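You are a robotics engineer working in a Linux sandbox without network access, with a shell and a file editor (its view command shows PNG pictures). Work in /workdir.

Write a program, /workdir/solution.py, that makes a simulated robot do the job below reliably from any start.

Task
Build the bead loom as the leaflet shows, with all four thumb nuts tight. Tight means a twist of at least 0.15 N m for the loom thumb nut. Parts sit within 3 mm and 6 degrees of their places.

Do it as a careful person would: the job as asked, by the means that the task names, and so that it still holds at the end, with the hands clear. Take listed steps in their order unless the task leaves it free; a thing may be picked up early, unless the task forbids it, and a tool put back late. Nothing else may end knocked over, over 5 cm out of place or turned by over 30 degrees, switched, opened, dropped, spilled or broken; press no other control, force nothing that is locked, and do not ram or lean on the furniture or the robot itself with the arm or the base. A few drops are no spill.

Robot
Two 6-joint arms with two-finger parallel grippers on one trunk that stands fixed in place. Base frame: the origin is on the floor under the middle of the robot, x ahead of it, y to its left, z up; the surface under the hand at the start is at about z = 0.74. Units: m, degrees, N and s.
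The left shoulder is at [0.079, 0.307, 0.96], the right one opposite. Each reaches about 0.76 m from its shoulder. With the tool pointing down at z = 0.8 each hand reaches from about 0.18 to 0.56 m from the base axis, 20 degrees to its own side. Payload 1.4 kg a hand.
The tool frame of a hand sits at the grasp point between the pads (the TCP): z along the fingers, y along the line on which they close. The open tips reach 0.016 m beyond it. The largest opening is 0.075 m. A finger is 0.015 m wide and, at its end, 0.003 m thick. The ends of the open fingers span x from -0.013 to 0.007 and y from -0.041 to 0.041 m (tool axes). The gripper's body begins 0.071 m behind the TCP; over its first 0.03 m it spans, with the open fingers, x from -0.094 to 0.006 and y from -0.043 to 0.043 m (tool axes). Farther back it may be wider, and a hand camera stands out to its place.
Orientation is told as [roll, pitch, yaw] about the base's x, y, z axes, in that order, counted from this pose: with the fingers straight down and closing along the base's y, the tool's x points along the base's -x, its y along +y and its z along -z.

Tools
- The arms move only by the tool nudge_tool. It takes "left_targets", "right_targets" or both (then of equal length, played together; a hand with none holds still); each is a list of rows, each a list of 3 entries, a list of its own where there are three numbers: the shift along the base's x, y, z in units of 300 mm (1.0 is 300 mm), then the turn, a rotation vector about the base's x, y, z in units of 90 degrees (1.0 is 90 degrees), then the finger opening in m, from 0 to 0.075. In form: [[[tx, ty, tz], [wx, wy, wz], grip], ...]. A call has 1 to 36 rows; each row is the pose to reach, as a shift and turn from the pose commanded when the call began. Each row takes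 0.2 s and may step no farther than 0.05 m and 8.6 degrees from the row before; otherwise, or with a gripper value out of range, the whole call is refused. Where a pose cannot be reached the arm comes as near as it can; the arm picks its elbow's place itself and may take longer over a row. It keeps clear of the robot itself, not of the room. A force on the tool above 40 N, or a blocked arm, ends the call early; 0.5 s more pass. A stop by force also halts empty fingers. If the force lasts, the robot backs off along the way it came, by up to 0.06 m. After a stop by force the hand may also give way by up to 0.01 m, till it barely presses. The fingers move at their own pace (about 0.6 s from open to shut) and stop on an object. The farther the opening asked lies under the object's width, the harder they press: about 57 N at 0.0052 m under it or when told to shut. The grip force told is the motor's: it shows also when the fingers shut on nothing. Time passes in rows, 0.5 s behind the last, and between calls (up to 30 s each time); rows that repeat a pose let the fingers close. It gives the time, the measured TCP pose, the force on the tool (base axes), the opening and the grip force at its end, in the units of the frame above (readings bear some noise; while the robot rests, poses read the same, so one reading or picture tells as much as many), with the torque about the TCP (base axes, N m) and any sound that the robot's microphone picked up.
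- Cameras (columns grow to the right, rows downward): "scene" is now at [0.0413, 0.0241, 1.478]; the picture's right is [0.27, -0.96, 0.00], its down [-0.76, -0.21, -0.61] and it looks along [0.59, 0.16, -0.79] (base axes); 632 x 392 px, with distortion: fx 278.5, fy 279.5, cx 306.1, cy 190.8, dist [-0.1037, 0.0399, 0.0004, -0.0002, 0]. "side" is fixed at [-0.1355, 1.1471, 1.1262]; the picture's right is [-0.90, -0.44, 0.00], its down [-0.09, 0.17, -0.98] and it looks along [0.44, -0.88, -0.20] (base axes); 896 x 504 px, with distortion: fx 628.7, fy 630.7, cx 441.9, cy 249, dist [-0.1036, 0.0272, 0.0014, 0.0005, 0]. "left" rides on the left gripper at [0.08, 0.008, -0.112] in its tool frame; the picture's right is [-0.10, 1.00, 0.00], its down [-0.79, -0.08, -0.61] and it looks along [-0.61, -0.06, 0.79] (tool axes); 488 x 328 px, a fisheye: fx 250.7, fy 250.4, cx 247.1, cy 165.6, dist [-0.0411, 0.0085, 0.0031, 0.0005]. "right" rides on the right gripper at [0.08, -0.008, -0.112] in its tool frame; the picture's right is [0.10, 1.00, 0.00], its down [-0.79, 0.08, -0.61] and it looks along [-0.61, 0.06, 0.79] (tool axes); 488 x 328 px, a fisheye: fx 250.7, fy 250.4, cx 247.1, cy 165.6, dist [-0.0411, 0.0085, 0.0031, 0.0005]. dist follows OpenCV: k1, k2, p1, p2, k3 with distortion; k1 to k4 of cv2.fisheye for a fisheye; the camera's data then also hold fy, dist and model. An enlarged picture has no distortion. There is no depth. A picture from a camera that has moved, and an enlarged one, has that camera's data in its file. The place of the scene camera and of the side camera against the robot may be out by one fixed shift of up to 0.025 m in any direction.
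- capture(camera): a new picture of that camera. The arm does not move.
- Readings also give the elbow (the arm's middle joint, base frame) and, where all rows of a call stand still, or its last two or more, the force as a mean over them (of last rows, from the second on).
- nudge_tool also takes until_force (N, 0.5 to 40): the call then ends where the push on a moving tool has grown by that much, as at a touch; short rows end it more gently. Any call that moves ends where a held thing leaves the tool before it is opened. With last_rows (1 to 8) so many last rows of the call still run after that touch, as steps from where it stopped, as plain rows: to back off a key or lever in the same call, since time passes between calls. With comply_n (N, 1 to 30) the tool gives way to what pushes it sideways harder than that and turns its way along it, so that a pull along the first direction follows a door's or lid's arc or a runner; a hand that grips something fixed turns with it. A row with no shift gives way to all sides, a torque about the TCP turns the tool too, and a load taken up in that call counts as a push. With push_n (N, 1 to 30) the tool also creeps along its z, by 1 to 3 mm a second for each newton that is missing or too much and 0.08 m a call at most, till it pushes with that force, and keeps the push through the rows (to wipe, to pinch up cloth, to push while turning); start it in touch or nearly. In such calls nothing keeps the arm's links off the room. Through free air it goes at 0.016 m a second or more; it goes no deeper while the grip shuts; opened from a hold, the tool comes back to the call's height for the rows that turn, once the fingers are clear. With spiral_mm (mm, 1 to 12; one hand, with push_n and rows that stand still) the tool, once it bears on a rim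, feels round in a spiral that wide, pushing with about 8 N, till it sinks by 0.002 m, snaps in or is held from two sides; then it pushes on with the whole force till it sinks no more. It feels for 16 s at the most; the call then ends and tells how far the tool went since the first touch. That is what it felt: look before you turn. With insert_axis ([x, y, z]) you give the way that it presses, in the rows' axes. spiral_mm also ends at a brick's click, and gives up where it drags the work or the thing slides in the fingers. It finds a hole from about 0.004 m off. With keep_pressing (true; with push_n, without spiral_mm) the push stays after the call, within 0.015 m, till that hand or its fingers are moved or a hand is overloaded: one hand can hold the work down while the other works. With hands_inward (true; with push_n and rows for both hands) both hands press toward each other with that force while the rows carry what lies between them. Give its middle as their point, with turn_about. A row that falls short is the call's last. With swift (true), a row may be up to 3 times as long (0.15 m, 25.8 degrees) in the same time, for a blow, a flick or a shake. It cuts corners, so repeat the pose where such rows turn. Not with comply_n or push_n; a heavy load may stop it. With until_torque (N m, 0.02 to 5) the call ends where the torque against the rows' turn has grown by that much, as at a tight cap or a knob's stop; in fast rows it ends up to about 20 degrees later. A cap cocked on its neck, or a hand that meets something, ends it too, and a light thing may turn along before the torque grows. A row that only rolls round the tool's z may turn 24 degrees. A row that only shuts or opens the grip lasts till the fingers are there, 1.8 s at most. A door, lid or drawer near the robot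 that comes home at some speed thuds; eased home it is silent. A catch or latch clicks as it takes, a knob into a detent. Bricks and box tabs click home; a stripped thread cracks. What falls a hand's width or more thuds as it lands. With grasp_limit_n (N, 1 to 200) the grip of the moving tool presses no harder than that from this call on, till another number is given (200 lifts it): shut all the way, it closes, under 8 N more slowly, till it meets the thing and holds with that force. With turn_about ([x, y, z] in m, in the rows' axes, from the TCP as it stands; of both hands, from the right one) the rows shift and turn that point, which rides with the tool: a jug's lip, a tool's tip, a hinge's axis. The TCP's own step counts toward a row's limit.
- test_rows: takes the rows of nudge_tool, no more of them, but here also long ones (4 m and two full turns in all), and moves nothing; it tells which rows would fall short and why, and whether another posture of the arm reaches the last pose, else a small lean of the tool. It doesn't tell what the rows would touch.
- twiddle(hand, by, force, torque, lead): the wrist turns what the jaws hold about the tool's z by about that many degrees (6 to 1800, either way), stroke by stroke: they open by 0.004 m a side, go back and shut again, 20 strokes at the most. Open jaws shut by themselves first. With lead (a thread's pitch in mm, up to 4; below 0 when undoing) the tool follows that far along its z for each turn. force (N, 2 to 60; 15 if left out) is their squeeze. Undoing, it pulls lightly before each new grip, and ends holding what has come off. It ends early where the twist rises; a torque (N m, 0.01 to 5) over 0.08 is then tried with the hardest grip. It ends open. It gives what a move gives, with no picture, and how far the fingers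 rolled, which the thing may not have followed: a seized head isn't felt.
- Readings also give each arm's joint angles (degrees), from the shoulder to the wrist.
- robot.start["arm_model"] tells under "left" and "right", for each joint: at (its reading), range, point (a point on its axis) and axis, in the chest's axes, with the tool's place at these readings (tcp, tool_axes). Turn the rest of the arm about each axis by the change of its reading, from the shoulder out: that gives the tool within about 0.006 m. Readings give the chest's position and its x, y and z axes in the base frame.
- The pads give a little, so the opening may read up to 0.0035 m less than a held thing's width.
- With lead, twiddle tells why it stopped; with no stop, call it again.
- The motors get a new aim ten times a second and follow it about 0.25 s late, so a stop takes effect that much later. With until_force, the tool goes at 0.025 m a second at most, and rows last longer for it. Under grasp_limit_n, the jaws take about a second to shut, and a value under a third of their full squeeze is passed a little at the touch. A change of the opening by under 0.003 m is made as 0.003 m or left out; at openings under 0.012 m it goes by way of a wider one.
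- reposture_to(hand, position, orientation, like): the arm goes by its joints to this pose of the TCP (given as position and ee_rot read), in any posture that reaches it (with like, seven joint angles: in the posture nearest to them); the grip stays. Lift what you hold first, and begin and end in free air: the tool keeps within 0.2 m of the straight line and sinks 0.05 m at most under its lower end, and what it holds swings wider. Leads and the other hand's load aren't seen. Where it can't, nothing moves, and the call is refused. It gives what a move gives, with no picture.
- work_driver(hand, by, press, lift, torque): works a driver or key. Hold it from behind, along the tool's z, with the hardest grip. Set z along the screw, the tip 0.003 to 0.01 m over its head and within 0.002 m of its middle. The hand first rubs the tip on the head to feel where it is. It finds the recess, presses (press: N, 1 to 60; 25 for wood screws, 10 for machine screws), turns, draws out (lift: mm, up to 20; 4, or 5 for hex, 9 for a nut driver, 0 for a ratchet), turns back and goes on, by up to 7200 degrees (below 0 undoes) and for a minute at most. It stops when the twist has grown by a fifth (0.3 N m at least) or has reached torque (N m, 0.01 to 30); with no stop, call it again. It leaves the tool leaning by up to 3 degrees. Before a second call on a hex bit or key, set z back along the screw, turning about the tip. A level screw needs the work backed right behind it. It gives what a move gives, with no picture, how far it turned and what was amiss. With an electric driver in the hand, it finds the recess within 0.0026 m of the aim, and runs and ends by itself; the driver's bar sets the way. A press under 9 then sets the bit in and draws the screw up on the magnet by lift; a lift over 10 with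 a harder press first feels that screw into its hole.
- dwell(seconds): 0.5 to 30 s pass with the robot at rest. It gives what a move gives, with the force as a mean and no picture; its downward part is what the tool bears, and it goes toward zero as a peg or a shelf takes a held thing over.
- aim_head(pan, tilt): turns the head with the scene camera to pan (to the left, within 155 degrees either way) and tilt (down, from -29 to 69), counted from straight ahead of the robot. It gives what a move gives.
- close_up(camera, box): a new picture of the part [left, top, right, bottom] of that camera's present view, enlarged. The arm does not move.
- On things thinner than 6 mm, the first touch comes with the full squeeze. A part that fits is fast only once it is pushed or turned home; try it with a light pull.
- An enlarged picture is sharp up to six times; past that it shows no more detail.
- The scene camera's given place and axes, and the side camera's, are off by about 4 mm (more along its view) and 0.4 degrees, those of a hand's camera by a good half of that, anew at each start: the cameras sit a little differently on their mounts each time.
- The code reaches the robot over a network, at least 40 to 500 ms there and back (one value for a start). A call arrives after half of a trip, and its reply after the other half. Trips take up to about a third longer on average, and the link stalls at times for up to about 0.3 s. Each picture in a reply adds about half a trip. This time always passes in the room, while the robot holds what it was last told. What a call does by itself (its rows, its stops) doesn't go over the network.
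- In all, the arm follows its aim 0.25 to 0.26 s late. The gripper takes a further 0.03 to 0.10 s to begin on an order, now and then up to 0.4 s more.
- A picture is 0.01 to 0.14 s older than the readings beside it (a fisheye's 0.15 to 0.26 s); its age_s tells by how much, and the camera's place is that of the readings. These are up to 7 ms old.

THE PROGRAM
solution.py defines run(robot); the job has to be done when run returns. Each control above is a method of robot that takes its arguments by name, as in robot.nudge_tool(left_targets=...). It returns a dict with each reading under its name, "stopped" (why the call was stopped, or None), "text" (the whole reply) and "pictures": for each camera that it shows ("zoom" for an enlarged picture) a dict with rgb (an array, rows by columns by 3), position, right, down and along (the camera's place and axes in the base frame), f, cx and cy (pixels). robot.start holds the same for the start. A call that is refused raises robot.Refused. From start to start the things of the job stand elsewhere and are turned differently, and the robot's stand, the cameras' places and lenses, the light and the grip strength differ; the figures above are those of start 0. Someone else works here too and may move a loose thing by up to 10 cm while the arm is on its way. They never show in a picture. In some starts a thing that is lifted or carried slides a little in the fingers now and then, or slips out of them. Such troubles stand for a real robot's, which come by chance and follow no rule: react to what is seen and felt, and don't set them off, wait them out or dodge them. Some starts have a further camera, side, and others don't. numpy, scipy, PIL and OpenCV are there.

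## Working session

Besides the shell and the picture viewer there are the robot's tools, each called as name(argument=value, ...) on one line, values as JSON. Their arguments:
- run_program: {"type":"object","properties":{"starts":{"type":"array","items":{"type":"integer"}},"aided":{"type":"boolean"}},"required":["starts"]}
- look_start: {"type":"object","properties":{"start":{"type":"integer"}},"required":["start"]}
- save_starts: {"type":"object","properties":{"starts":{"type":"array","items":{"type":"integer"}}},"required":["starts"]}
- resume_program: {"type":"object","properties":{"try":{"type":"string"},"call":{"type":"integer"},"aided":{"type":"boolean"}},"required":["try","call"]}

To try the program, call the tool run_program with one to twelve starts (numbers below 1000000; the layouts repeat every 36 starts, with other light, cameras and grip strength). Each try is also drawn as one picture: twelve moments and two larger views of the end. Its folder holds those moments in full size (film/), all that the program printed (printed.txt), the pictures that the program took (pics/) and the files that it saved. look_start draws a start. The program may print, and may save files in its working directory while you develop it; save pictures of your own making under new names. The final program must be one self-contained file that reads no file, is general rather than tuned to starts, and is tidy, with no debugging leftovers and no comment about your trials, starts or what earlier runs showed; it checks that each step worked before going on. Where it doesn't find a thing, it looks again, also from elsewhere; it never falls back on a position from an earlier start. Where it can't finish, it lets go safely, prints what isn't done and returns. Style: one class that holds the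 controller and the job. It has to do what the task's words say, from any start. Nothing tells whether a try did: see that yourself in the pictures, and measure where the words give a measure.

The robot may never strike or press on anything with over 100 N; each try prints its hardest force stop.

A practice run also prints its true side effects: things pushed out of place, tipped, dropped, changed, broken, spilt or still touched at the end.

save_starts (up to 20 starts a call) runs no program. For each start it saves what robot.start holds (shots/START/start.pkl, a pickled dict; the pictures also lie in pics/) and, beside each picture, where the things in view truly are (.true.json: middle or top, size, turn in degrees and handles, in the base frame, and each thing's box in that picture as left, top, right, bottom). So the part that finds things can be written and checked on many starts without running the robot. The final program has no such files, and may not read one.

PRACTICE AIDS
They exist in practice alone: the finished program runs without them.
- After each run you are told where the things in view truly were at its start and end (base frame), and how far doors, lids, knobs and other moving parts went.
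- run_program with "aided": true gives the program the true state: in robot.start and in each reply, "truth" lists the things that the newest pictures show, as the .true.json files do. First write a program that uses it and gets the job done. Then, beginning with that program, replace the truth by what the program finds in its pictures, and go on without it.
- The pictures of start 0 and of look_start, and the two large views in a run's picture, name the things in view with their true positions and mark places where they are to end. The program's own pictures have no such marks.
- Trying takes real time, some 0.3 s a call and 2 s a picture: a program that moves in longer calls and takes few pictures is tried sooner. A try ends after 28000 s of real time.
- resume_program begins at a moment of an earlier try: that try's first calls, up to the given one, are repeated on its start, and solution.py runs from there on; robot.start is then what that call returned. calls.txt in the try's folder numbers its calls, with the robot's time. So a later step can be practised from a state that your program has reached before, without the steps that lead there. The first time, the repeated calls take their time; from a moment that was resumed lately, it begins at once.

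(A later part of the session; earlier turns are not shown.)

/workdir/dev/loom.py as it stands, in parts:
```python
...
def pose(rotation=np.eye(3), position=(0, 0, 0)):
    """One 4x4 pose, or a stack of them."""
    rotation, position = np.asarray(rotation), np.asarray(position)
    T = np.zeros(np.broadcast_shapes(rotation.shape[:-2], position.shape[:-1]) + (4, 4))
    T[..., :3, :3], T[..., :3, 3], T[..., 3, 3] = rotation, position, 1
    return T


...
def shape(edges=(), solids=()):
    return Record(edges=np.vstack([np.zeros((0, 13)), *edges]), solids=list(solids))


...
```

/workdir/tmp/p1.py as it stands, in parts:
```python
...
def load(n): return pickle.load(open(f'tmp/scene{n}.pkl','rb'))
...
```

run_program(starts=[1,5])

```text
start 1: the program ran to its end; ended at 415 s after 315 calls; force stops 0; side effects: none; picture: runs/023_start1/film.png
truly, at the start (base frame, m): loom base middle [0.513, -0.018, 0.788], turned -90.0 degrees; side rail middle [0.463, 0.194, 0.772], turned 0.0 degrees; warp roller middle [0.563, 0.247, 0.763], turned 82.0 degrees; spring comb middle [0.377, 0.252, 0.77], turned -90.0 degrees; side rail middle [0.463, -0.23, 0.772], turned 0.0 degrees; warp roller middle [0.586, -0.282, 0.763], turned -87.0 degrees; spring comb middle [0.377, -0.288, 0.77], turned -90.0 degrees; bearing block middle [0.435, 0.38, 0.753], turned -143.0 degrees; bearing block middle [0.556, 0.363, 0.756], turned 30.0 degrees; bearing block middle [0.483, -0.332, 0.756], turned -81.0 degrees; bearing block middle [0.595, -0.373, 0.756], turned -103.0 degrees; thread spool middle [0.358, -0.173, 0.766], turned -90.0 degrees; seed bead dish middle [0.361, 0.102, 0.76], turned -90.0 degrees; loom thumb nut middle [0.287, 0.389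, 0.747], turned 6.0 degrees; loom thumb nut middle [0.289, 0.266, 0.747], turned 161.0 degrees; loom thumb nut middle [0.353, -0.358, 0.757], turned 0.0 degrees
truly, at the end (base frame, m): loom base middle [0.513, -0.018, 0.788], turned -90.0 degrees; side rail middle [0.463, 0.194, 0.772], turned 0.0 degrees; warp roller middle [0.563, 0.247, 0.763], turned 82.0 degrees; spring comb middle [0.377, 0.252, 0.77], turned -90.0 degrees; side rail middle [0.463, -0.23, 0.772], turned 0.0 degrees; warp roller middle [0.586, -0.282, 0.763], turned -87.0 degrees; spring comb middle [0.377, -0.288, 0.77], turned -90.0 degrees; bearing block middle [0.435, 0.38, 0.753], turned -143.0 degrees; bearing block middle [0.556, 0.363, 0.756], turned 30.0 degrees; bearing block middle [0.483, -0.332, 0.756], turned -81.0 degrees; bearing block middle [0.595, -0.373, 0.756], turned -103.0 degrees; thread spool middle [0.358, -0.173, 0.766], turned -90.0 degrees; seed bead dish middle [0.361, 0.102, 0.76], turned -90.0 degrees; loom thumb nut middle [0.287, 0.389, 0.747], turned 6.0 degrees; loom thumb nut middle [0.289, 0.266, 0.747], turned 161.0 degrees; loom thumb nut middle [0.353, -0.358, 0.757], turned 0.0 degrees

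start 5: the program ran to its end; ended at 497 s after 315 calls; force stops 0; side effects: none; picture: runs/023_start5/film.png
truly, at the start (base frame, m): loom base middle [0.661, 0.074, 0.787], turned 92.0 degrees; side rail middle [0.563, 0.294, 0.772], turned 0.0 degrees; warp roller middle [0.717, 0.424, 0.763], turned -90.0 degrees; spring comb middle [0.477, 0.352, 0.77], turned -90.0 degrees; side rail middle [0.563, -0.13, 0.772], turned 0.0 degrees; warp roller middle [0.689, -0.176, 0.763], turned -83.0 degrees; spring comb middle [0.477, -0.188, 0.77], turned -90.0 degrees; bearing block middle [0.652, 0.506, 0.746], turned -173.0 degrees; bearing block middle [0.572, 0.514, 0.746], turned -31.0 degrees; bearing block middle [0.566, -0.255, 0.756], turned -145.0 degrees; bearing block middle [0.701, -0.248, 0.756], turned 72.0 degrees; thread spool middle [0.461, -0.026, 0.766], turned 122.0 degrees; seed bead dish middle [0.461, 0.202, 0.76], turned -90.0 degrees; loom thumb nut middle [0.481, 0.504, 0.747], turned 58.0 degrees; loom thumb nut middle [0.381, 0.306, 0.747], turned -94.0 degrees; loom thumb nut middle [0.453, -0.258, 0.757], turned 0.0 degrees
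truly, at the end (base frame, m): loom base middle [0.661, 0.074, 0.787], turned 92.0 degrees; side rail middle [0.563, 0.294, 0.772], turned 0.0 degrees; warp roller middle [0.717, 0.424, 0.763], turned -90.0 degrees; spring comb middle [0.477, 0.352, 0.77], turned -90.0 degrees; side rail middle [0.563, -0.13, 0.772], turned 0.0 degrees; warp roller middle [0.689, -0.176, 0.763], turned -83.0 degrees; spring comb middle [0.477, -0.188, 0.77], turned -90.0 degrees; bearing block middle [0.652, 0.506, 0.746], turned -173.0 degrees; bearing block middle [0.572, 0.514, 0.746], turned -31.0 degrees; bearing block middle [0.566, -0.255, 0.756], turned -145.0 degrees; bearing block middle [0.701, -0.248, 0.756], turned 72.0 degrees; thread spool middle [0.461, -0.026, 0.766], turned 122.0 degrees; seed bead dish middle [0.461, 0.202, 0.76], turned -90.0 degrees; loom thumb nut middle [0.481, 0.504, 0.747], turned 58.0 degrees; loom thumb nut middle [0.381, 0.306, 0.747], turned -94.0 degrees; loom thumb nut middle [0.453, -0.258, 0.757], turned 0.0 degrees
```

```bash
cd /workdir && cat > tmp/m5.py <<'E'
import pickle,glob,sys,numpy as np
np.set_printoptions(precision=2,suppress=True,linewidth=200)
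L=sum((pickle.load(open(f,'rb')) for f in glob.glob(f'runs/{sys.argv[1]}_*/exp.pkl')),[])
for v in sorted({l[1] for l in L}):
    r=np.array([l[4] for l in L if l[1]==v]).transpose(1,0,2,3);r=r.reshape(len(r),-1,6)
    print(v,r.shape[1],'xy',np.sqrt((r[...,:2]**2).mean((1,2))),'z',np.sqrt((r[...,2]**2).mean(1)),'rot',np.sqrt((r[...,3:]**2).mean((1,2))),'mean last',r[-1].mean(0)[:3])
E
python3 tmp/m5.py 023
```

```text
dith 36 xy [0.95 0.82 0.73 0.64 0.7 ] z [1.53 1.17 1.13 1.1  1.16] rot [0.17 0.12 0.12 0.12 0.15] mean last [ 0.37 -0.08  0.37]
new 36 xy [0.85 0.73 0.83 0.84 0.71] z [1.18 1.06 1.07 0.86 1.31] rot [0.16 0.14 0.18 0.19 0.18] mean last [0.44 0.16 0.16]
old 36 xy [0.91 0.79 0.71 0.89 0.86] z [1.03 1.14 1.11 1.43 1.57] rot [0.18 0.17 0.15 0.19 0.16] mean last [-0.09  0.07 -0.15]
ramp 36 xy [0.86 0.69 0.66 0.69 0.81] z [1.2  0.92 0.88 0.98 1.39] rot [0.15 0.15 0.14 0.15 0.16] mean last [0.47 0.2  0.42]
thr 36 xy [1.   0.71 0.67 0.8  0.76] z [1.19 1.14 1.27 1.33 1.18] rot [0.15 0.15 0.2  0.17 0.15] mean last [0.38 0.02 0.29]
```

```bash
cd /workdir && cat > tmp/f.sh <<'E'
# f.sh try start from to
awk -F'[][]' -v a=$3 -v b=$4 '$2>=a && $2<=b' /workdir/runs/$1_start$2/log.txt | grep -v ' stop ' | sed 's/"[a-z]* joints allow[^"]*",//; s/the commanded pose.*//; s/.the [a-z]* tool went since the first touch//; s/stopped in row 2//; s/  */ /g; s/\[ /[/g' | cut -c1-${5:-200}; echo
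E
bash tmp/f.sh 020 7 106 166; bash tmp/f.sh 020 4 656 720; bash tmp/f.sh 020 3 356 384
```

```text
[109] SURVEY t 208 16 base [427.6 1.3 749.7] [-0.5 0.3 -89.6] gone [] new []
[109] CARRY rail [503.1 193.2 750.7] -> 0 left cost 0.6 tilt 30 grasp [-4.5 0. 28.9] q [-15. 38. 104. 9. 7. 10.] [-29. 60. 58. 46. -27. -60.]
[111] world s0.57 n299 [0.6 -0.5 -1. 0.1 -0.2 0. ]
[111] near s0.59 n201 [0.1 0. -0.4 0. 0.1 -0. ]
[113] settle 2 [0.6 -0.3 0.7 -0.3 -0.2 0.1]
[114] feel -0.3 [-1. 1.3 -0.2 0. 0. 0.1] [0.2, 0.0, 0.1]
[114] settle 0 [-1. 1.3 -0.2 0. 0. 0.1]
[115] shut [0.0174]
[118] held s0.57 n165 [-0.3 0. 0.2 0. 0. -0.1]
[118] world s0.58 n200 [-2.3 -2. 1.8 -0.3 -0.4 -0.1]
[120] held s0.56 n162 [-0.3 0. 0.2 0. -0.1 -0.1]
[120] world s0.58 n192 [-0.5 -1. 0.9 -0. -0.2 -0.1]
[125] settle 5 [-1.7 0.5 -2.5 0.3 0.3 0.3]
[127] feel 62.8 [0. -0.9 62.8 -0.2 -0.4 0.4] [5.7, -2.0, 1.2]
[128] spiral [: [-0.0016, 0.004, -0.0088]', ' (left hand): it sank and bears again, or is held from two sides; 
[129] feel 54.3 [0.3 -0.6 54.3 -0.1 0. -0.1] [2.4, -0.8, 0.5]
[130] held s0.55 n160 [-0.6 0. -0. -0. 1.9 0.2]
[130] world s0.58 n183 [0.8 0.8 -0.7 0. -0. 0.1]
[133] held s0.57 n162 [-0.6 0. 0. -0. 1.8 0.2]
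[133] world s0.58 n195 [-2. 0.3 -0. 0. 0.1 0.4]
[138] settle 5 [-0.1 -0.8 -0.9 -0.2 -0.1 -0.1]
[140] feel 63.7 [-1.8 0.3 63.7 0. 0.1 0.1] [-2.6, 1.3, -0.6]
[141] spiral [: [-0.0003, 0.0052, -0.0095]', ' (left hand): it sank and bears again, or is held from two sides; 
[142] feel 54.2 [0.8 0.3 54.2 -0.1 0. 0. ] [1.9, -2.3, -0.7]
[143] held s0.56 n162 [-0.6 0. -0.2 0. 1.7 0.2]
[143] world s0.57 n184 [1. 1.2 0.4 -0.1 -0.1 0.1]
[146] held s0.57 n163 [-0.6 0. -0.1 -0. 1.6 0.2]
[146] world s0.58 n197 [-2.2 0.3 -0.5 0.1 0.1 0.4]
[151] settle 5 [1.3 0.9 0.2 -0. -0.1 0.1]
[153] feel 63.4 [2.1 0.4 63.4 -0.2 -0.3 0.3] [-0.6, -0.2, -0.4]
[154] spiral [: [0.0015, 0.0018, -0.0601]', ' (left hand): it sank and bears again, or is held from two sides; 
[155] feel 3.2 [0.1 0.4 3.2 0. -0. 0.1] [0.0, -0.1, -0.4]
[156] held s0.38 n160 [-0.6 0. -0.1 0. 2. 0.2]
[156] world s0.55 n180 [0. 0.6 -0.3 -0.2 0.2 0.1]
[166] SURVEY t 317 16 base [425.9 2.6 749.6] [0. 0.3 -88.6] gone [] new []
[166] CARRY rail [504.4 -230.4 751.1] -> 1 right cost 0.1 tilt 9 grasp [-2.6 0. 30.1] q [10. 52. 74. 45. -4. -10.] [42. 54. 67. 53. 6. 49.]

[656] shut [0.0196]
[657] stroke 0.15 12 / 13 [0.14, -0.14, 0.0] [0.6, 0.8, -0.5]
[660] shut [0.0194]
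[661] stroke 0.15 12 / 13 [0.1, -0.04, 0.07] [1.3, -0.1, 0.8]
[664] shut [0.0195]
[665] stroke 0.15 1 / 13 [0.06, -0.1, -0.17] [1.1, 2.9, 2.3]
[668] shut [0.0198]
[669] stroke 0.22 1 / 24 [0.04, -0.03, -0.01] [-1.0, 0.6, -0.3]
[672] world s0.49 n235 [0.6 -1.3 -0.3 -0.1 -0. -0.3]
[679] SURVEY t 1166 16 base [431.2 20. 749.6] [0.4 -0.2 -88.7] gone [] new []
[679] CARRY nut [420. 363.1 749.2] -> 2 left cost 1.2 tilt 19 grasp [-10.5 0. 16.4] q [28. 46. 98. 45. -16. 63.] [-11. 31. 106. 45. -50. -88.]
[681] held s0.51 n55 [-0. 0. 0.3 0. 0. -0. ]
[681] world s0.48 n155 [-1.3 0.8 1.9 0.4 0.5 -0.3]
[681] near s0.40 n52 [-0. 0.4 0. 0. -0.2 1.3]
[682] settle 1 [-0.6 0.1 0.3 -0.1 0.1 -0. ]
[683] feel -0.1 [-0.7 -0.2 -0.1 -0.1 0.2 0. ] [-1.3, -0.5, 0.9]
[683] settle 0 [-0.7 -0.2 -0.1 -0.1 0.2 0. ]
[684] shut [0.0198]
[686] SETBACK RuntimeError('the nut left the fingers')
[693] SURVEY t 1183 16 base [431.2 20. 749.5] [0.4 -0.2 -88.7] gone [] new ['nut[407.6 471.4 754. ]m0.73']
[693] CARRY nut [407.6 471.4 754. ] -> [434.3 254.3 760.8] left cost 6.9 tilt 40 grasp [-8.8 0. -5.8] q [54. 49. 108. 29. -40. 86.] [-21. 26. 137. -10. 44. 63.]
[695] world s0.57 n189 [-0.7 1.3 -0.1 0.1 0.3 -0.1]
[695] near s0.50 n59 [0.1 -0. -0.1 -0.1 -0.5 0. ]
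[697] settle 2 [-0.3 0.5 -0.6 -0.1 -0.1 -0.2]
[698] feel 2.1 [-0.2 -0. 2.1 0. -0.1 0. ] [-0.5, 0.8, 2.9]
[703] settle 5 [0.6 1. 1.9 0.1 -0.1 0.1]
[704] shut [0.0189]
[707] held s0.41 n64 [-1.4 -0.1 0.3 0.1 -0.9 0. ]
[707] world s0.56 n69 [-0.1 0.1 -0.5 -0.1 -0. 0.2]
[709] feel 0.8 [-0.8 0.2 0.8 0.1 -0.1 -0.2] [0.0, 0.2, 0.8]
[719] SURVEY t 1223 16 base [431.2 20. 749.5] [0.4 -0.2 -88.7] gone [('nut', None)] new ['nut[430.2 255.5 760.8]m0.84']
[719] CARRY nut [430.2 255.5 760.8] -> 2 left cost 1.9 tilt 25 grasp [-12. 0. 13.4] q [7. 57. 76. 65. -15. 42.] [-5. 27. 124. 13. -65. -68.]

[356] SETBACK RuntimeError('the block does not go into its place')
[359] feel 2.0 [-0.7 -1.7 2.1 -0.2 -0.2 0.2] [-1.0, -0.1, -1.1]
[368] SURVEY t 708 16 base [437.8 12.6 749.8] [1. 0.1 90.9] gone [] new []
[368] CARRY block [496.4 359. 750.1] -> 3 left cost 0.4 tilt 4 grasp [0. 2.6 18.3] q [3. 57. 68. 55. -4. -76.] [-22. 53. 63. 60. 2. 22.]
[370] world s0.49 n215 [-0.8 -1.6 1.4 0.6 0.8 -0.2]
[370] near s0.56 n104 [0.1 -0.7 -0.6 -2.1 -1. -0.4]
[371] settle 1 [-0.5 -0.4 -0.9 0.1 0.2 0.1]
[372] feel 0.2 [0.8 1.1 0.2 0.1 0.2 0.3] [0.3, -0.2, -0.6]
[372] settle 0 [0.8 1.1 0.2 0.1 0.2 0.3]
[373] shut [0.0]
[373] SETBACK RuntimeError('the fingers did not close on the block as expected')
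[382] SURVEY t 734 16 base [437.8 12.6 749.9] [1. 0.1 90.9] gone [('block', None)] new ['block[555.5 403.8 750.2]m0.95']
[382] CARRY block [555.5 403.8 750.2] -> 3 left cost 0.4 tilt 14 grasp [13.2 0. -7.6] q [10. 65. 52. 49. 2. 4.] [-22. 45. 77. 53. -14. -68.]
[384] world s0.56 n228 [1.1 2.2 -3.4 -0.2 -0.6 -0.1]
[384] near s0.63 n81 [0.1 0.2 0.1 0.1 -0.4 -0.2]
```

```bash
cd /workdir && grep -B7 -A1 "left the fingers" runs/019_start{3,5}/log.txt | grep -v 'held s\|world\|settle\|near' | sed 's/  */ /g' | cut -c20-330; grep -h stroke runs/020_start*/log.txt | awk '$3==0.22 || $4+1<$6 {print}' | sed 's/  */ /g' | cut -c1-70 | paste - - | head -50
```

```text
.txt-[185] feel -2.1 [-0.5 -0.9 -2.1 -0.2 0.2 0.2] [-4.3, -1.1, 1.1]
.txt-[187] shut [0.0244]
.txt-[189] stop {} stopped in row 7 (right hand): the held thing left the tool;
.txt:[189] SETBACK RuntimeError('the roller left the fingers')
.txt-[196] SURVEY t 344 16 base [449.6 12.1 749.8] [ 0.9 -0.1 91.1] gone [] new ['roller[ 576.5 -218.1 765.2]m0.96']

.txt-[194] feel 3.5 [ 2.3 -0.4 3.5 0.1 -0.6 -0.1] [-0.8, 0.6, 0.4]
.txt-[197] shut [0.0246]
.txt-[199] stop {} stopped in row 6 (left hand): the held thing left the tool; 
.txt:[199] SETBACK RuntimeError('the roller left the fingers')
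.txt-[206] SURVEY t 399 16 base [475.4 60.4 749.4] [-0.7 -0.2 87.9] gone [] new ['roller[748.8 369.7 759.9]m0.92']
[468] stroke 0.15 9 / 13 [-0.08, 0.04, -0.06] [0.8, 0.3, -0.3]	[472] stroke 0.22 5 / 24 [0.01, -0.01, -0.05] [0.4, -0.3, -0.9]
[515] stroke 0.15 11 / 13 [0.16, 0.11, -0.09] [5.0, -1.1, 2.8]	[519] stroke 0.22 23 / 24 [0.0, 0.02, 0.07] [1.6, -0.5, -0.3]
[563] stroke 0.15 7 / 13 [0.14, 0.0, -0.07] [0.3, -0.9, 0.8]	[567] stroke 0.22 5 / 24 [-0.05, -0.13, -0.01] [-2.6, 1.1, -0.8]
[652] stroke 0.15 11 / 13 [-0.1, -0.01, -0.08] [-1.2, 0.3, 0.5]	[656] stroke 0.22 1 / 24 [0.17, -0.22, 0.01] [1.4, 0.9, 0.4]
[749] stroke 0.15 10 / 13 [-0.07, 0.13, -0.15] [-1.2, 2.2, -0.8]	[753] stroke 0.22 4 / 24 [-0.09, -0.13, -0.06] [1.5, -0.2, 0.0]
[498] stroke 0.15 9 / 13 [-0.14, 0.18, -0.12] [1.0, 1.7, 0.2]	[502] stroke 0.22 3 / 24 [0.01, 0.04, -0.03] [-2.6, 0.4, -1.1]
[600] stroke 0.15 5 / 13 [0.04, 0.02, -0.17] [-1.0, -0.8, 0.6]	[604] stroke 0.22 2 / 24 [0.0, 0.02, -0.07] [0.4, 0.9, -0.3]
[717] stroke 0.15 0 / 13 [0.0, -0.01, -0.18] [0.0, 2.2, 2.4]	[721] stroke 0.22 2 / 24 [0.04, -0.13, -0.03] [0.0, 0.4, 1.0]
[834] stroke 0.15 10 / 13 [0.0, 0.18, -0.07] [-1.3, 1.8, -0.9]	[838] stroke 0.22 0 / 24 [-0.11, 0.06, -0.14] [1.7, 0.2, 1.2]
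[553] stroke 0.15 10 / 13 [-0.04, 0.06, -0.13] [-2.0, 0.3, 0.1]	[557] stroke 0.22 3 / 24 [-0.03, 0.07, -0.04] [0.6, -0.2, 0.1]
[654] stroke 0.15 0 / 13 [-0.1, -0.09, -0.19] [3.1, 0.0, 4.3]	[658] stroke 0.22 6 / 24 [-0.12, -0.11, -0.03] [0.2, -0.8, -0.1]
[747] stroke 0.15 9 / 13 [-0.13, -0.01, -0.14] [-0.7, 0.8, 0.4]	[751] stroke 0.22 3 / 24 [0.06, -0.01, -0.01] [-0.5, 0.2, 0.1]
[444] stroke 0.15 11 / 13 [0.02, -0.07, -0.02] [1.9, 1.5, 2.6]	[448] stroke 0.22 4 / 24 [-0.03, 0.16, 0.02] [-0.5, 0.0, -0.8]
[555] stroke 0.15 1 / 13 [-0.09, -0.08, -0.08] [1.9, 0.1, 1.4]	[559] stroke 0.22 2 / 24 [-0.25, -0.23, -0.01] [-0.2, 0.3, 1.0]
[665] stroke 0.15 1 / 13 [0.06, -0.1, -0.17] [1.1, 2.9, 2.3]	[669] stroke 0.22 1 / 24 [0.04, -0.03, -0.01] [-1.0, 0.6, -0.3]
[640] stroke 0.15 1 / 13 [-0.18, -0.11, -0.21] [2.2, 1.5, 2.1]	[644] stroke 0.22 1 / 24 [-0.08, -0.21, -0.07] [-0.1, 0.3, 1.5]
[735] stroke 0.15 9 / 13 [-0.15, 0.02, -0.1] [1.8, 2.2, 1.4]	[739] stroke 0.22 4 / 24 [0.02, 0.03, -0.06] [-0.6, -0.2, 0.4]
[829] stroke 0.15 10 / 13 [-0.13, 0.03, -0.14] [-2.0, 0.9, 1.0]	[833] stroke 0.22 4 / 24 [0.25, -0.35, -0.09] [0.5, 1.7, 1.8]
[503] stroke 0.15 1 / 13 [-0.23, -0.17, -0.16] [-0.8, 0.5, 1.6]	[507] stroke 0.22 2 / 24 [0.06, -0.01, 0.03] [-1.0, 0.8, -0.2]
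[602] stroke 0.15 10 / 13 [0.08, -0.1, -0.11] [1.7, 1.8, 1.3]	[606] stroke 0.22 0 / 24 [0.06, -0.15, -0.09] [-3.1, -0.4, -0.9]
[699] stroke 0.15 1 / 13 [-0.15, -0.12, -0.08] [1.2, 1.1, 1.4]	[703] stroke 0.22 0 / 24 [-0.32, -0.2, -0.06] [1.4, 0.6, 0.5]
[795] stroke 0.15 2 / 13 [-0.05, -0.1, -0.11] [0.5, 1.6, 1.2]	[799] stroke 0.22 1 / 24 [0.12, -0.31, -0.04] [0.4, 1.1, 1.3]
[515] stroke 0.15 10 / 13 [-0.04, 0.02, -0.12] [1.7, 0.0, 2.3]	[519] stroke 0.22 3 / 24 [0.0, 0.09, 0.01] [-0.4, -0.2, 0.4]
[613] stroke 0.15 1 / 13 [-0.08, 0.16, -0.17] [-2.8, -0.9, -1.4]	[617] stroke 0.22 3 / 24 [-0.11, 0.01, -0.04] [1.2, 0.7, 0.9]
[706] stroke 0.15 11 / 13 [0.0, 0.03, -0.13] [0.3, 0.5, -1.5]	[710] stroke 0.22 1 / 24 [-0.11, 0.17, -0.06] [0.7, -0.1, -0.2]
[806] stroke 0.22 4 / 24 [0.0, 0.05, -0.07] [2.8, -1.6, 1.1]	
```

```bash
cd /workdir; ls; wc -l src/*.py dev/*.py; cat build.py
```

```text
build.py
dev
pics
runs
shots
solution.py
src
start0
tmp
   179 src/a_geom.py
   189 src/b_parts.py
   177 src/c_match.py
   368 src/d_scene.py
   439 src/e_plan.py
   522 src/f_robot.py
     6 dev/data.py
    15 dev/dbg.py
   116 dev/debug.py
   180 dev/ex.py
    50 dev/kin.py
  1874 dev/loom.py
    56 dev/models.py
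    15 dev/pk.py
    16 dev/plot.py
    63 dev/rb.py
    17 dev/replay.py
   162 dev/vis.py
  4444 total
"""python3 build.py [final] [key=value ...]  -> dev/loom.py, solution.py"""
import glob,sys,json
s=''.join(open(f).read() for f in sorted(glob.glob('/workdir/src/*.py'))).rstrip()+'\n'
open('/workdir/dev/loom.py','w').write(s)
if 'final' in sys.argv: open('/workdir/solution.py','w').write(s)
elif 'debug' in sys.argv:
    cfg={k:(int(v) if v.isdigit() else v) for k,v in (a.split('=') for a in sys.argv[1:] if '=' in a)}
    open('/workdir/solution.py','w').write(s+open('/workdir/dev/debug.py').read().replace("json.load(open('/workdir/dev/cfg.json'))",repr(cfg)))
```

```bash
cd /workdir; cat src/f_robot.py | head -520
```

```text
# ----------------------------------------------------------------------------------- controller

WHOLE, WIDE, NEAR, FINGERS = [50, 0, 440, 200], [90, 0, 400, 190], [120, 0, 370, 200], [160, 90, 334, 250]
PATIENCE = 16  # setbacks before giving up
THREAD = .005  # how far a nut has to be screwed down after it meets the thread


def attitude(position, yaw, tilt=0):
    return shifted(turn(Z, yaw) @ turn(Y, -tilt) @ DOWN, position)


class LoomBuilder:
    """Surveys the table, does the next step of the leaflet, and starts over until the loom is complete.

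    A step that goes wrong raises RuntimeError; the hands then let go and the step is planned afresh.
    """

    def __init__(self, robot):
        self.robot, self.reading = robot, robot.start
        self.scene, self.tiles, self.tight = None, None, set()
        self.arms = [Record(name=name, side=side, error=np.zeros(9), drift=np.eye(4), sightings=[], mishaps=[],
                            opening=.075, load=None) for name, side in (("left", 1), ("right", -1))]
        for arm in self.arms:
            arm.aim = self.joints(arm)
            arm.mount = arm.given_mount = inv(self.read_tool(arm)) @ camera_pose(self.reading["pictures"][arm.name])

    # ---- readings

    def call(self, control, **arguments):
        reply = getattr(self.robot, control)(**arguments)
        if "left_position" in reply:
            self.reading = reply
        return reply

    def read_tool(self, arm):
        rotation = Rotation.from_euler("xyz", self.reading[arm.name + "_ee_rot"], degrees=True).as_matrix()
        return pose(rotation, self.reading[arm.name + "_position"]) @ DOWN

    def joints(self, arm):
        return inverse(arm.side, self.read_tool(arm))

    def tool(self, arm):
        return tool_at(arm, self.joints(arm))

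    def width(self, arm):
        return self.reading[arm.name + "_grip_width"]

    # ---- moving

    def play(self, paths, **options):
        """Leads arms through rows of joint angles, aiming ahead by each joint's friction; tells of a stop."""
        aims = []
        for arm, rows in paths:
            at, aim = self.joints(arm), [arm.aim]
            for q in [*rows, rows[-1]]:
                going = np.abs(q - at) > .06
                aim.append(np.where(going, q + JOINT_FRICTION * np.sign(q - at),
                                    np.clip(aim[-1], q - JOINT_FRICTION, q + JOINT_FRICTION)))
                at = np.where(going, q, at)
            aims.append((arm, np.array(aim)))
        for first in range(0, len(paths[0][1]) + 1, 36):
            targets = {}
            for arm, aim in aims:
                poses = forward(arm.side, aim[first:first + 37])
                steps = [step_to(poses[0], T) for T in poses[1:]]
                targets[arm.name + "_targets"] = [[(step[:3] / .3).tolist(), (step[3:] / DEG / 90).tolist(), arm.opening]
                                                  for step in steps]
            stopped = self.call("nudge_tool", **targets, **options)["stopped"]
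            for arm, aim in aims:
                arm.aim = self.joints(arm) if stopped else aim[first:first + 37][-1]
                self.check_load(arm)
            if stopped and not any(name.startswith("until") for name in options):
                raise RuntimeError(f"a move was stopped: {stopped}")
            if stopped:
                return True
        return False

    def follow(self, arm, rows, **options):
        """Plays rows in free air, and learns from where the arm comes to rest."""
        self.play([(arm, rows)], **options)
        q = self.joints(arm)
        arm.aim = q + np.clip(arm.aim + .7 * (q - rows[-1]) - q, -1.6 * JOINT_FRICTION, 1.6 * JOINT_FRICTION)

    def rows_to(self, arm, goal, shift):
        return spaced(arm.side, [self.joints(arm), *joints_for(arm, straight(self.tool(arm), goal, shift))])

    def line(self, arm, goal):
        self.follow(arm, self.rows_to(arm, goal, .025))

    def settle(self, arm, goal, tolerance=.7):
        """Goes to goal, and corrects until the tool is within tolerance (mm) of it."""
        for _ in range(5):
            if norm(step_to(self.tool(arm), goal) / spread(tolerance, tolerance)) < 1:
                break
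            self.line(arm, goal)

    def feel(self, arm, goal, force=8):
        """Goes straight toward goal until something is in the way; gives the distance that is left."""
        way = goal[:3, 3] - self.tool(arm)[:3, 3]
        left, way = norm(way), unit(way)
        for _ in range(5):
            stopped = self.play([(arm, self.rows_to(arm, goal, .005))], until_force=force)
            before, left = left, (goal[:3, 3] - self.tool(arm)[:3, 3]) @ way
            if not stopped or left < .004 or before - left < .0015:
                break
            goal = shifted(self.tool(arm), left * way)
        return left

    def travel(self, arm, goal):
        """Goes to goal by a way over the top of things."""
        points = hand_points(max(arm.opening, self.width(arm)))
        if arm.load is not None:
            edges = KINDS[arm.load.part.kind].shape.edges
            points = np.vstack([points, apply(arm.load.T, edges[::len(edges) // 150 + 1, :3])])
        stops = [self.joints(arm), joints_for(arm, goal)]
        if self.scene is not None:
            stops = route(arm, obstacles(self.scene, arm.load and arm.load.part), stops[0], goal, points)
        arm.drift = np.eye(4)
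        self.follow(arm, spaced(arm.side, [*stops[:-1], joints_for(arm, goal)]))

    def park(self, arm):
        """Takes the arm out of the head camera's view."""
        goal = attitude([.19, .5, 1], 45) if arm.side > 0 else attitude([.22, -.42, 1], -30)
        if norm(step_to(self.tool(arm), goal)[:3]) > .04:
            self.travel(arm, goal)

    def grip(self, arms, opening, **options):
        for arm in arms:
            arm.opening = float(np.clip(opening, 0, .075))
        self.call("nudge_tool", **{arm.name + "_targets": [[[0, 0, 0], [0, 0, 0], arm.opening]] for arm in arms}, **options)

    def back_away(self, arm, rise=.02):
        way = [T for tools in way_out(self.tool(arm), rise)[1:] for T in [tools]]
        poses = np.vstack([straight(self.tool(arm), way[0], .012), straight(*way, .025)])
        self.follow(arm, spaced(arm.side, [self.joints(arm), *joints_for(arm, poses)]))

    def check_load(self, arm):
        if arm.load is not None and self.width(arm) < arm.load.width - .005:
            part, arm.load = arm.load.part, None
            self.scene.parts = [other for other in self.scene.parts if other is not part]
            raise RuntimeError(f"the {part.kind} left the fingers")

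    # ---- looking

    def zoom(self, camera, window):
        return self.call("close_up", camera=camera, box=window)["pictures"]["zoom"]

    def look(self, arm, window):
        picture = self.zoom(arm.name, window)
        q = inverse(arm.side, camera_pose(picture) @ inv(arm.given_mount))
        view = make_view(picture["rgb"], picture["f"], (picture["cx"], picture["cy"]), tool_at(arm, q) @ arm.mount)
        view.q, view.hand = q, hand_solids(self.width(arm))
        return view

    def screens(self, arm, view):
        """The solids of the hand and of what it holds."""
        held = [] if arm.load is None else [placed(KINDS[arm.load.part.kind].shape, arm.load.T)]
        return placed(join(view.hand, *held), tool_at(arm, view.q)).solids

    def take_bearings(self, arm, view, s, doubt=(4, 1.5), reach=20, tilts=(0,)):
        """Corrects the tool's pose by where a shape of known place shows; tells whether it showed."""
        tool, screens = tool_at(arm, view.q), self.screens(arm, view)
        pivot = pose(position=tool[:3, 3])
        s, deviation = placed(s, inv(pivot)), spread(*doubt)
        trials = [pivot @ turn(X, a) @ turn(Y, b) @ turn(Z, c) for a in tilts for b in tilts for c in tilts]
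        starts = [pivot] + [T for _, T in slide(view, s, trials, reach, screens)[:3]]
        found = max((fit([view], s, pivot, deviation, screens, T) for T in starts), key=lambda result: result.gain)
        if found.score < .22:
            return False
        tool = pivot @ inv(found.T) @ tool
        arm.sightings.append(sighting(view.q, tool, found.information - np.diag(deviation ** -2.)))
        calibrate(arm)
        arm.drift = tool @ inv(calibrated(arm.side, view.q, arm.error))
        view.T = tool @ arm.mount
        return True

    def find_near(self, arm, view, part):
        """The part's pose in a hand camera's view, if it is within some millimetres of the expected one."""
        k, others = KINDS[part.kind], solids_of(self.scene, part) + self.screens(arm, view)
        starts = [part.T, slide(view, k.shape, [part.T], 24, others)[0][1]]
        found = max((fit([view], k.shape, part.T, spread((3, 3, 1.2), (2.5, 2.5, 4)), others, T) for T in starts),
                    key=lambda result: result.gain)
        if found.score > .3 and norm(point(found.T, k.middle) - point(part.T, k.middle)) < .009:
            return found.T
        yaw = np.arctan2(part.T[1, 0], part.T[0, 0]) / DEG
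        found = identify(view, self.scene, k, point(part.T, k.middle), yaw, others, 30)
        if found.score > .38:
            part.T, part.score, part.merit = found.T, 0, 1
        else:
            part.misses += 1
        raise RuntimeError(f"the {part.kind} does not lie as it was seen")

    def study_load(self, arm, s):
        """Looks how the part lies in the fingers, and how the tool stands to the shape."""
        load, view = arm.load, self.look(arm, NEAR)
        k = KINDS[load.part.kind]
        own = Record(**{**vars(view), "T": arm.mount})
        for _ in range(3):
            held, deviation = placed(k.shape, load.taken), spread((2, .5, 1.2), (.7, 2, .7))
            matches = slide(own, held, turn(Y, np.arange(-24, 25, 3)), 50, view.hand.solids)
            found = max((fit([own], held, np.eye(4), deviation, view.hand.solids, T)
                         for T in [np.eye(4)] + [T for _, T in matches[:2]]), key=lambda result: result.gain)
            if found.score < .22:
                raise RuntimeError(f"the {load.part.kind} does not lie in the fingers as expected")
            load.T = found.T @ load.taken
            if norm(step_to(np.eye(4), found.T) / deviation) < 1.6:
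                break
            load.taken = load.T
        if not self.take_bearings(arm, view, s):
            raise RuntimeError("the hand camera does not show what is expected")

    def find_mount(self, arm):
        """Finds where the hand's camera sits against the fingers."""
        self.grip([arm], .04)
        view = self.look(arm, FINGERS)
        grey = np.log(view.rgb.astype(np.float32) + 20).mean(2)
        grey = np.clip(grey - np.percentile(grey, 15), .25, .8).astype(np.float32)
        view.T, view.tone = arm.given_mount, cv2.GaussianBlur(np.dstack([grey, 0 * grey, 0 * grey]), (0, 0), .8)
        fingers = finger_edges(self.width(arm))
        found = fit([view], fingers, np.eye(4), spread(3, .3), start=slide(view, fingers, [np.eye(4)], 30)[0][1])
        if found.score > .2:
            arm.mount = inv(found.T) @ arm.given_mount

    def calibrate_arm(self, arm):
        """Looks at the table from postures as unlike as those of the job."""
        y = self.scene.base[1, 3]
        for x, out, z, yaw, tilt in ((.46, .08, .93, -25, 15), (.46, .14, .9, -85, 0), (.43, .2, .9, 55, 0),
                                     (.54, .12, .89, -15, 38), (.42, 0, .89, -20, 5)):
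            self.travel(arm, attitude([x, y + arm.side * out, z], arm.side * yaw, tilt))
            rough = len(arm.sightings) < 2
            self.take_bearings(arm, self.look(arm, WIDE), scene_shape(self.scene), (20, 4) if rough else (8, 2.5), 40,
                               (-4, 0, 4) if rough else (0,))
        self.park(arm)
        if len(arm.sightings) < 3:
            raise RuntimeError(f"the {arm.name} hand's camera does not show the table as expected")

    def find_table(self):
        """Aims the head, finds the board, and takes the first pictures around it."""
        for pan, tilt in ((3, 56), (0, 50), (8, 60)):
            self.call("aim_head", pan=pan, tilt=tilt)
            picture = self.call("capture", camera="scene")["pictures"]["scene"]
            middle = np.array([.5, .02])
            for _ in range(2):
                self.tiles = tiles_around(picture, middle)
                pictures = [self.zoom("scene", tile) for tile in self.tiles]
                board = find_board(overhead_view(pictures, camera_pose(picture), middle)).T[:2, 3]
                if np.abs(board - middle).max() < .03:
                    self.scene = first_scene(pictures, middle)
                    break
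                middle = np.clip(board, (.4, -.15), (.65, .2))
            if self.scene is not None:
                return pictures
        raise RuntimeError("the board and the base do not show")

    def search(self, name):
        """Looks with the hand cameras for a part that the head camera does not see."""
        scene = self.scene
        for x, out, yaw, lean in ((.57, .14, -80, 25), (.44, .14, -80, 0), (.55, .3, 80, 20), (.3, .2, -60, 0), (.36, .34, 60, 0)):
            for arm in self.arms:
                goal = shifted(turn(Y, -lean) @ attitude([0, 0, 0], arm.side * yaw), [x, arm.side * out, .93])
                self.travel(arm, goal)
                view = self.look(arm, WHOLE)
                self.take_bearings(arm, view, scene_shape(scene))
                self.park(arm)
                picture = dict(rgb=view.rgb, f=view.f, cx=view.centre[0], cy=view.centre[1])
                view = overhead_view([picture], view.T, scene.middle)
                find_parts(view, scene, colour_masks(view, scene.board), name)
                if any(part.kind == name and part.place is None for part in scene.parts):
                    return

    def survey(self):
        """Brings the scene up to date from the head camera; at first, also calibrates the arms."""
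        for arm in self.arms:
            self.park(arm)
        pictures = self.find_table() if self.scene is None else [self.zoom("scene", tile) for tile in self.tiles]
        scene = self.scene
        view = overhead_view(pictures, scene.head, scene.middle)
        if not follow_loom(view, scene):
            raise RuntimeError("the loom does not show")
        scene.parts = [part for part in scene.parts if still_there(view, scene, part)]
        self.tight &= {part.place for part in scene.parts if part.kind == "nut"}
        add_new_parts(view, scene)
        for arm in self.arms:
            if len(arm.sightings) < 3:
                self.find_mount(arm)
                self.calibrate_arm(arm)

    # ---- handling parts

    def pick(self, part, move):
        arm, k = move.arm, KINDS[part.kind]
        grasp, width, rise = k.grasps.tools[move.grasp], k.grasps.widths[move.grasp], rise_for(self.scene, k, part.T)
        arm.opening = float(move.opening)
        self.travel(arm, way_out(move.start @ grasp, rise)[2])
        view = self.look(arm, NEAR)
        if not self.take_bearings(arm, view, scene_shape(self.scene)):
            raise RuntimeError("the hand camera does not show what is expected")
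        start = self.find_near(arm, view, part) @ inv(part.T) @ move.start
        way = way_out(start @ grasp, rise)
        arm.mishaps.append(way[0])
        self.settle(arm, way[1], 1.2)
        if self.feel(arm, way[0]) > .004:
            raise RuntimeError(f"the fingers met something on their way to the {part.kind}")
        self.settle(arm, way[0], 1.8)
        slip = step_to(np.eye(4), inv(self.tool(arm)) @ way[0]) * [1, 0, 1, 0, 1, 0]
        self.grip([arm], 0, grasp_limit_n=30 if k is KINDS["dish"] else 200)
        if not -.0045 < self.width(arm) - width < .002:
            raise RuntimeError(f"the fingers did not close on the {part.kind} as expected")
        held = moved(np.eye(4), slip) @ inv(grasp)
        arm.load = Record(part=part, T=held, taken=held, width=self.width(arm), home=way)
        self.line(arm, way[1])

    def release(self, arm, room):
        arm.load = None
        self.grip([arm], self.width(arm) + .001 + 2 * room)
        self.back_away(arm)

    def set_down(self, arm, goal):
        """Puts the load down on a free spot."""
        part, world = arm.load.part, scene_shape(self.scene, arm.load.part)
        self.travel(arm, shifted(goal, .025 * Z) @ inv(arm.load.T))
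        self.study_load(arm, world)
        self.line(arm, shifted(goal, .012 * Z) @ inv(arm.load.T))
        if self.feel(arm, shifted(goal, -.0015 * Z) @ inv(arm.load.T), 6) > .008:
            raise RuntimeError(f"the {part.kind} met something on its way down")
        part.T = goal
        self.release(arm, .007)

    def seat(self, arm, goal, place, room):
        """Lines the load up over its place on the loom, lowers it, and lets go once it is seen to sit."""
        part, loom, up = arm.load.part, loom_shape(self.scene), self.scene.base[:3, 2]
        k = KINDS[part.kind]
        spare = THREAD * (k is KINDS["nut"])

        def tool_for(height):
            return shifted(goal, up * height) @ inv(arm.load.T)

        def height():
            return (point(self.tool(arm) @ arm.load.T, k.middle) - point(goal, k.middle)) @ up - spare

        self.travel(arm, tool_for(k.entry + .018))
        self.study_load(arm, loom)
        for _ in range(4):
            if not np.isfinite(strain(joints_for(arm, tool_for(spare)) * .97 + JOINT_LIMITS.mean(1) * .03)):
                break
            self.line(arm, tool_for(k.entry + .005))
            self.study_load(arm, loom)
            self.settle(arm, tool_for(k.entry + .003))
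            self.feel(arm, tool_for(spare - .003))
            if height() > .003:
                self.search_hole(arm, up)
                self.feel(arm, shifted(self.tool(arm), -up * max(height() + .003, MM)))
            self.study_load(arm, loom)
            if height() < .003:
                part.T, part.place = shifted(goal, up * spare), place
                return self.release(arm, room)
            self.line(arm, shifted(self.tool(arm), up * (k.entry + .01 - spare - height())))
        raise RuntimeError(f"the {part.kind} does not go into its place")

    def search_hole(self, arm, up):
        self.call("nudge_tool", **{arm.name + "_targets": [[[0, 0, 0], [0, 0, 0], arm.opening]] * 2},
                  push_n=5, spiral_mm=6, insert_axis=(-up).tolist())
        arm.aim = self.joints(arm)
        self.check_load(arm)

    def carry(self, part, move):
        if not np.isfinite(move.cost):
            raise RuntimeError(f"there is no way to take the {part.kind}")
        self.pick(part, move)
        if move.place is None:
            self.set_down(move.arm, move.goal)
        else:
            self.seat(move.arm, move.goal, move.place, .6 * KINDS[part.kind].grasps.rooms[move.grasp])
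        move.arm.mishaps.pop()

    def let_go(self):
        """After a setback: puts any load back where it was taken from, opens the fingers and backs away."""
        for arm in self.arms:
            if arm.load is not None:
                home = arm.load.home
                rise = rise_for(self.scene, KINDS[arm.load.part.kind], self.tool(arm) @ arm.load.T)
                self.line(arm, shifted(self.tool(arm), (rise + .01) * Z))
                self.travel(arm, home[1])
                self.feel(arm, home[0], 6)
            if self.tool(arm)[2, 3] < .87:
                self.release(arm, .006) if arm.opening == 0 else self.back_away(arm)

    # ---- the job

    def bring_base(self):
        """Clears the way, then carries the base by two studs to where both arms reach all its places."""
        scene, shift = self.scene, plan_base(self.scene)
        if shift.in_way:
            moves = [(part, plan_aside(self.arms, scene, part, shift)) for part in shift.in_way]
            return self.carry(*min(moves, key=lambda option: option[1].cost))
        handles = plan_handles(self.arms, scene, shift.goal)
        if any(handle is None for handle in handles):
            raise RuntimeError("there is no way to take the base")
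        for arm, handle in zip(self.arms, handles):
            way, arm.opening = way_out(handle, .03), STUD_OPENING
            self.travel(arm, way[2])
            if not self.take_bearings(arm, self.look(arm, NEAR), loom_shape(scene)):
                raise RuntimeError("the base is not where it was")
            self.line(arm, way[1])
            if self.feel(arm, way[0]) > .004:
                raise RuntimeError("the fingers met something on their way to a stud")
        self.grip(self.arms, 0, grasp_limit_n=200)
        if min(self.width(arm) for arm in self.arms) < .002:
            raise RuntimeError("the fingers missed a stud")
        start, end = (lifted_base(T, np.mean(handles, axis=0)[:3, 3], scene.base) for T in (scene.base, shift.goal))
        way = [straight(scene.base, start, .005), straight(start, end, .012), straight(end, shift.goal, .004)]
        shifts = np.vstack(way) @ inv(scene.base)
        stopped = self.play([(arm, joints_for(arm, shifts @ self.tool(arm))) for arm in self.arms], until_force=25)
        move_loom(scene, shifted(shift.goal, (self.tool(self.arms[0]) - shifts[-1] @ handles[0])[:3, 3] * [1, 1, 0]))
        self.grip(self.arms, self.width(self.arms[0]) + .02)
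        for arm in self.arms:
            self.back_away(arm, .03)
        if stopped:
            raise RuntimeError("the base met something")

    def add_part(self, name, free):
        """Makes the best next move with a loose part of this kind; the far places are filled first."""
        scene, k = self.scene, KINDS[name]
        if not any(part.kind == name and part.place is None for part in scene.parts):
            self.search(name)
        parts = [part for part in scene.parts if part.kind == name and part.place is None]
        if not parts:
            raise RuntimeError(f"no loose {name} shows")
        out = {place: (scene.base @ k.places[place])[0, 3] for place in free}
        places = [place for place in free if out[place] > max(out.values()) - .04]
        for detours in (0, 3):
            moves = [(part, plan_move(self.arms, scene, part, places, loom_zone(scene.base), detours)) for part in parts]
            part, move = min(moves, key=lambda option: option[1].cost + 4 * (option[0].merit < CERTAIN))
            if move.cost < 5.5:
                break
        self.carry(part, move)

    def tighten(self, nut):
        """Screws a nut down stroke by stroke, until it resists the twist that counts as tight, with a reserve."""
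        arm, tools = plan_strokes(self.arms, self.scene, nut)
        if len(tools) < 6:
            raise RuntimeError("there is no room to turn a nut")
        loom, above = loom_shape(self.scene, nut), shifted(tools, .018 * Z)
        marks, corrections = [len(tools) - 1, len(tools) // 2, 0], []
        arm.opening = NUT_OPENING
        self.travel(arm, shifted(above[-1], .012 * Z))
        for before, i in zip(marks[:1] + marks, marks):
            self.follow(arm, spaced(arm.side, [self.joints(arm), *joints_for(arm, above[i:before + 1][::-1][::-3][::-1])]))
            if not self.take_bearings(arm, self.look(arm, NEAR), loom):
                raise RuntimeError("the loom is not where it was")
            corrections.append(joints_for(arm, tools[i]))
        rows = joints_for(arm, tools)
        corrections = np.array(corrections) - rows[marks]
        rows += np.array([np.interp(np.arange(len(tools)), marks[::-1], column[::-1]) for column in corrections.T]).T
        if self.feel(arm, tools[0]) > .003:
            raise RuntimeError("the fingers met something on their way to a nut")
        firm = False
        for _ in range(4 + int(3200 / 5 / len(rows))):
            self.grip([arm], 0, grasp_limit_n=200 if firm else 45)
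            if not .016 < self.width(arm) < .023:
                raise RuntimeError("the fingers did not close on a nut as expected")
            if firm:
                stopped = self.play([(arm, spaced(arm.side, rows[:13], degrees=3))], until_torque=.22)
            else:
                stopped = self.play([(arm, rows[np.r_[1:len(rows) - 1:3, -1]])], until_torque=.15, swift=True)
            self.grip([arm], NUT_OPENING)
            if firm and stopped:
                break
            firm, reached = stopped, np.abs(rows - self.joints(arm)).sum(1).argmin()
            self.follow(arm, rows[np.r_[reached:0:-3, 0]], swift=True)
        self.back_away(arm)
        view = self.look(arm, NEAR)
        seat = self.scene.base @ KINDS["nut"].places[nut.place]
        if self.take_bearings(arm, view, loom):
            trials = [fit([view], KINDS["nut"].shape, T, spread((.5, .5, 3), .5), self.screens(arm, view))
                      for T in (seat, shifted(seat, THREAD * Z))]
            nut.T = max(trials, key=lambda result: result.gain).T
        if not (firm and stopped and nut.T[2, 3] - seat[2, 3] < .002):
            raise RuntimeError("a nut is not tight yet")
        self.tight.add(nut.place)

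    def undone(self):
        """The kinds that are not complete, in the leaflet's order, each with its free places."""
        parts = [] if self.scene is None else self.scene.parts
        kinds = []
        for name, k in KINDS.items():
            seated = [part for part in parts if part.kind == name and part.place is not None]
            free = [place for place in range(len(k.places)) if all(part.place != place for part in seated)]
            if free or name == "nut" and len(self.tight) < len(seated):
                kinds.append((name, free))
        return kinds

    def advance(self):
        name, free = self.undone()[0]
        loose = [part for part in self.scene.parts if part.kind == "nut" and part.place not in {None, *self.tight}]
        if farthest_reach(self.scene.base) > .533 or self.scene.base[0, 3] < .41:
            self.bring_base()
        elif name == "nut" and loose:
            self.tighten(loose[0])
        else:
            self.add_part(name, free)

    def build(self):
        setbacks = 0
        for _ in range(70):
            try:
                self.let_go()
                self.survey()
                if not self.undone() or setbacks >= PATIENCE:
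                    break
                self.advance()
            except (RuntimeError, self.robot.Refused) as trouble:
                setbacks += 1
                print("Setback:", trouble)
                if setbacks > PATIENCE + 1:
                    break
        left = ", ".join(name + "s" * (len(KINDS[name].places) > 1) for name, _ in self.undone())
        print(f"Not done: {left}." if left else "The loom is built and its four nuts are tight.")
```

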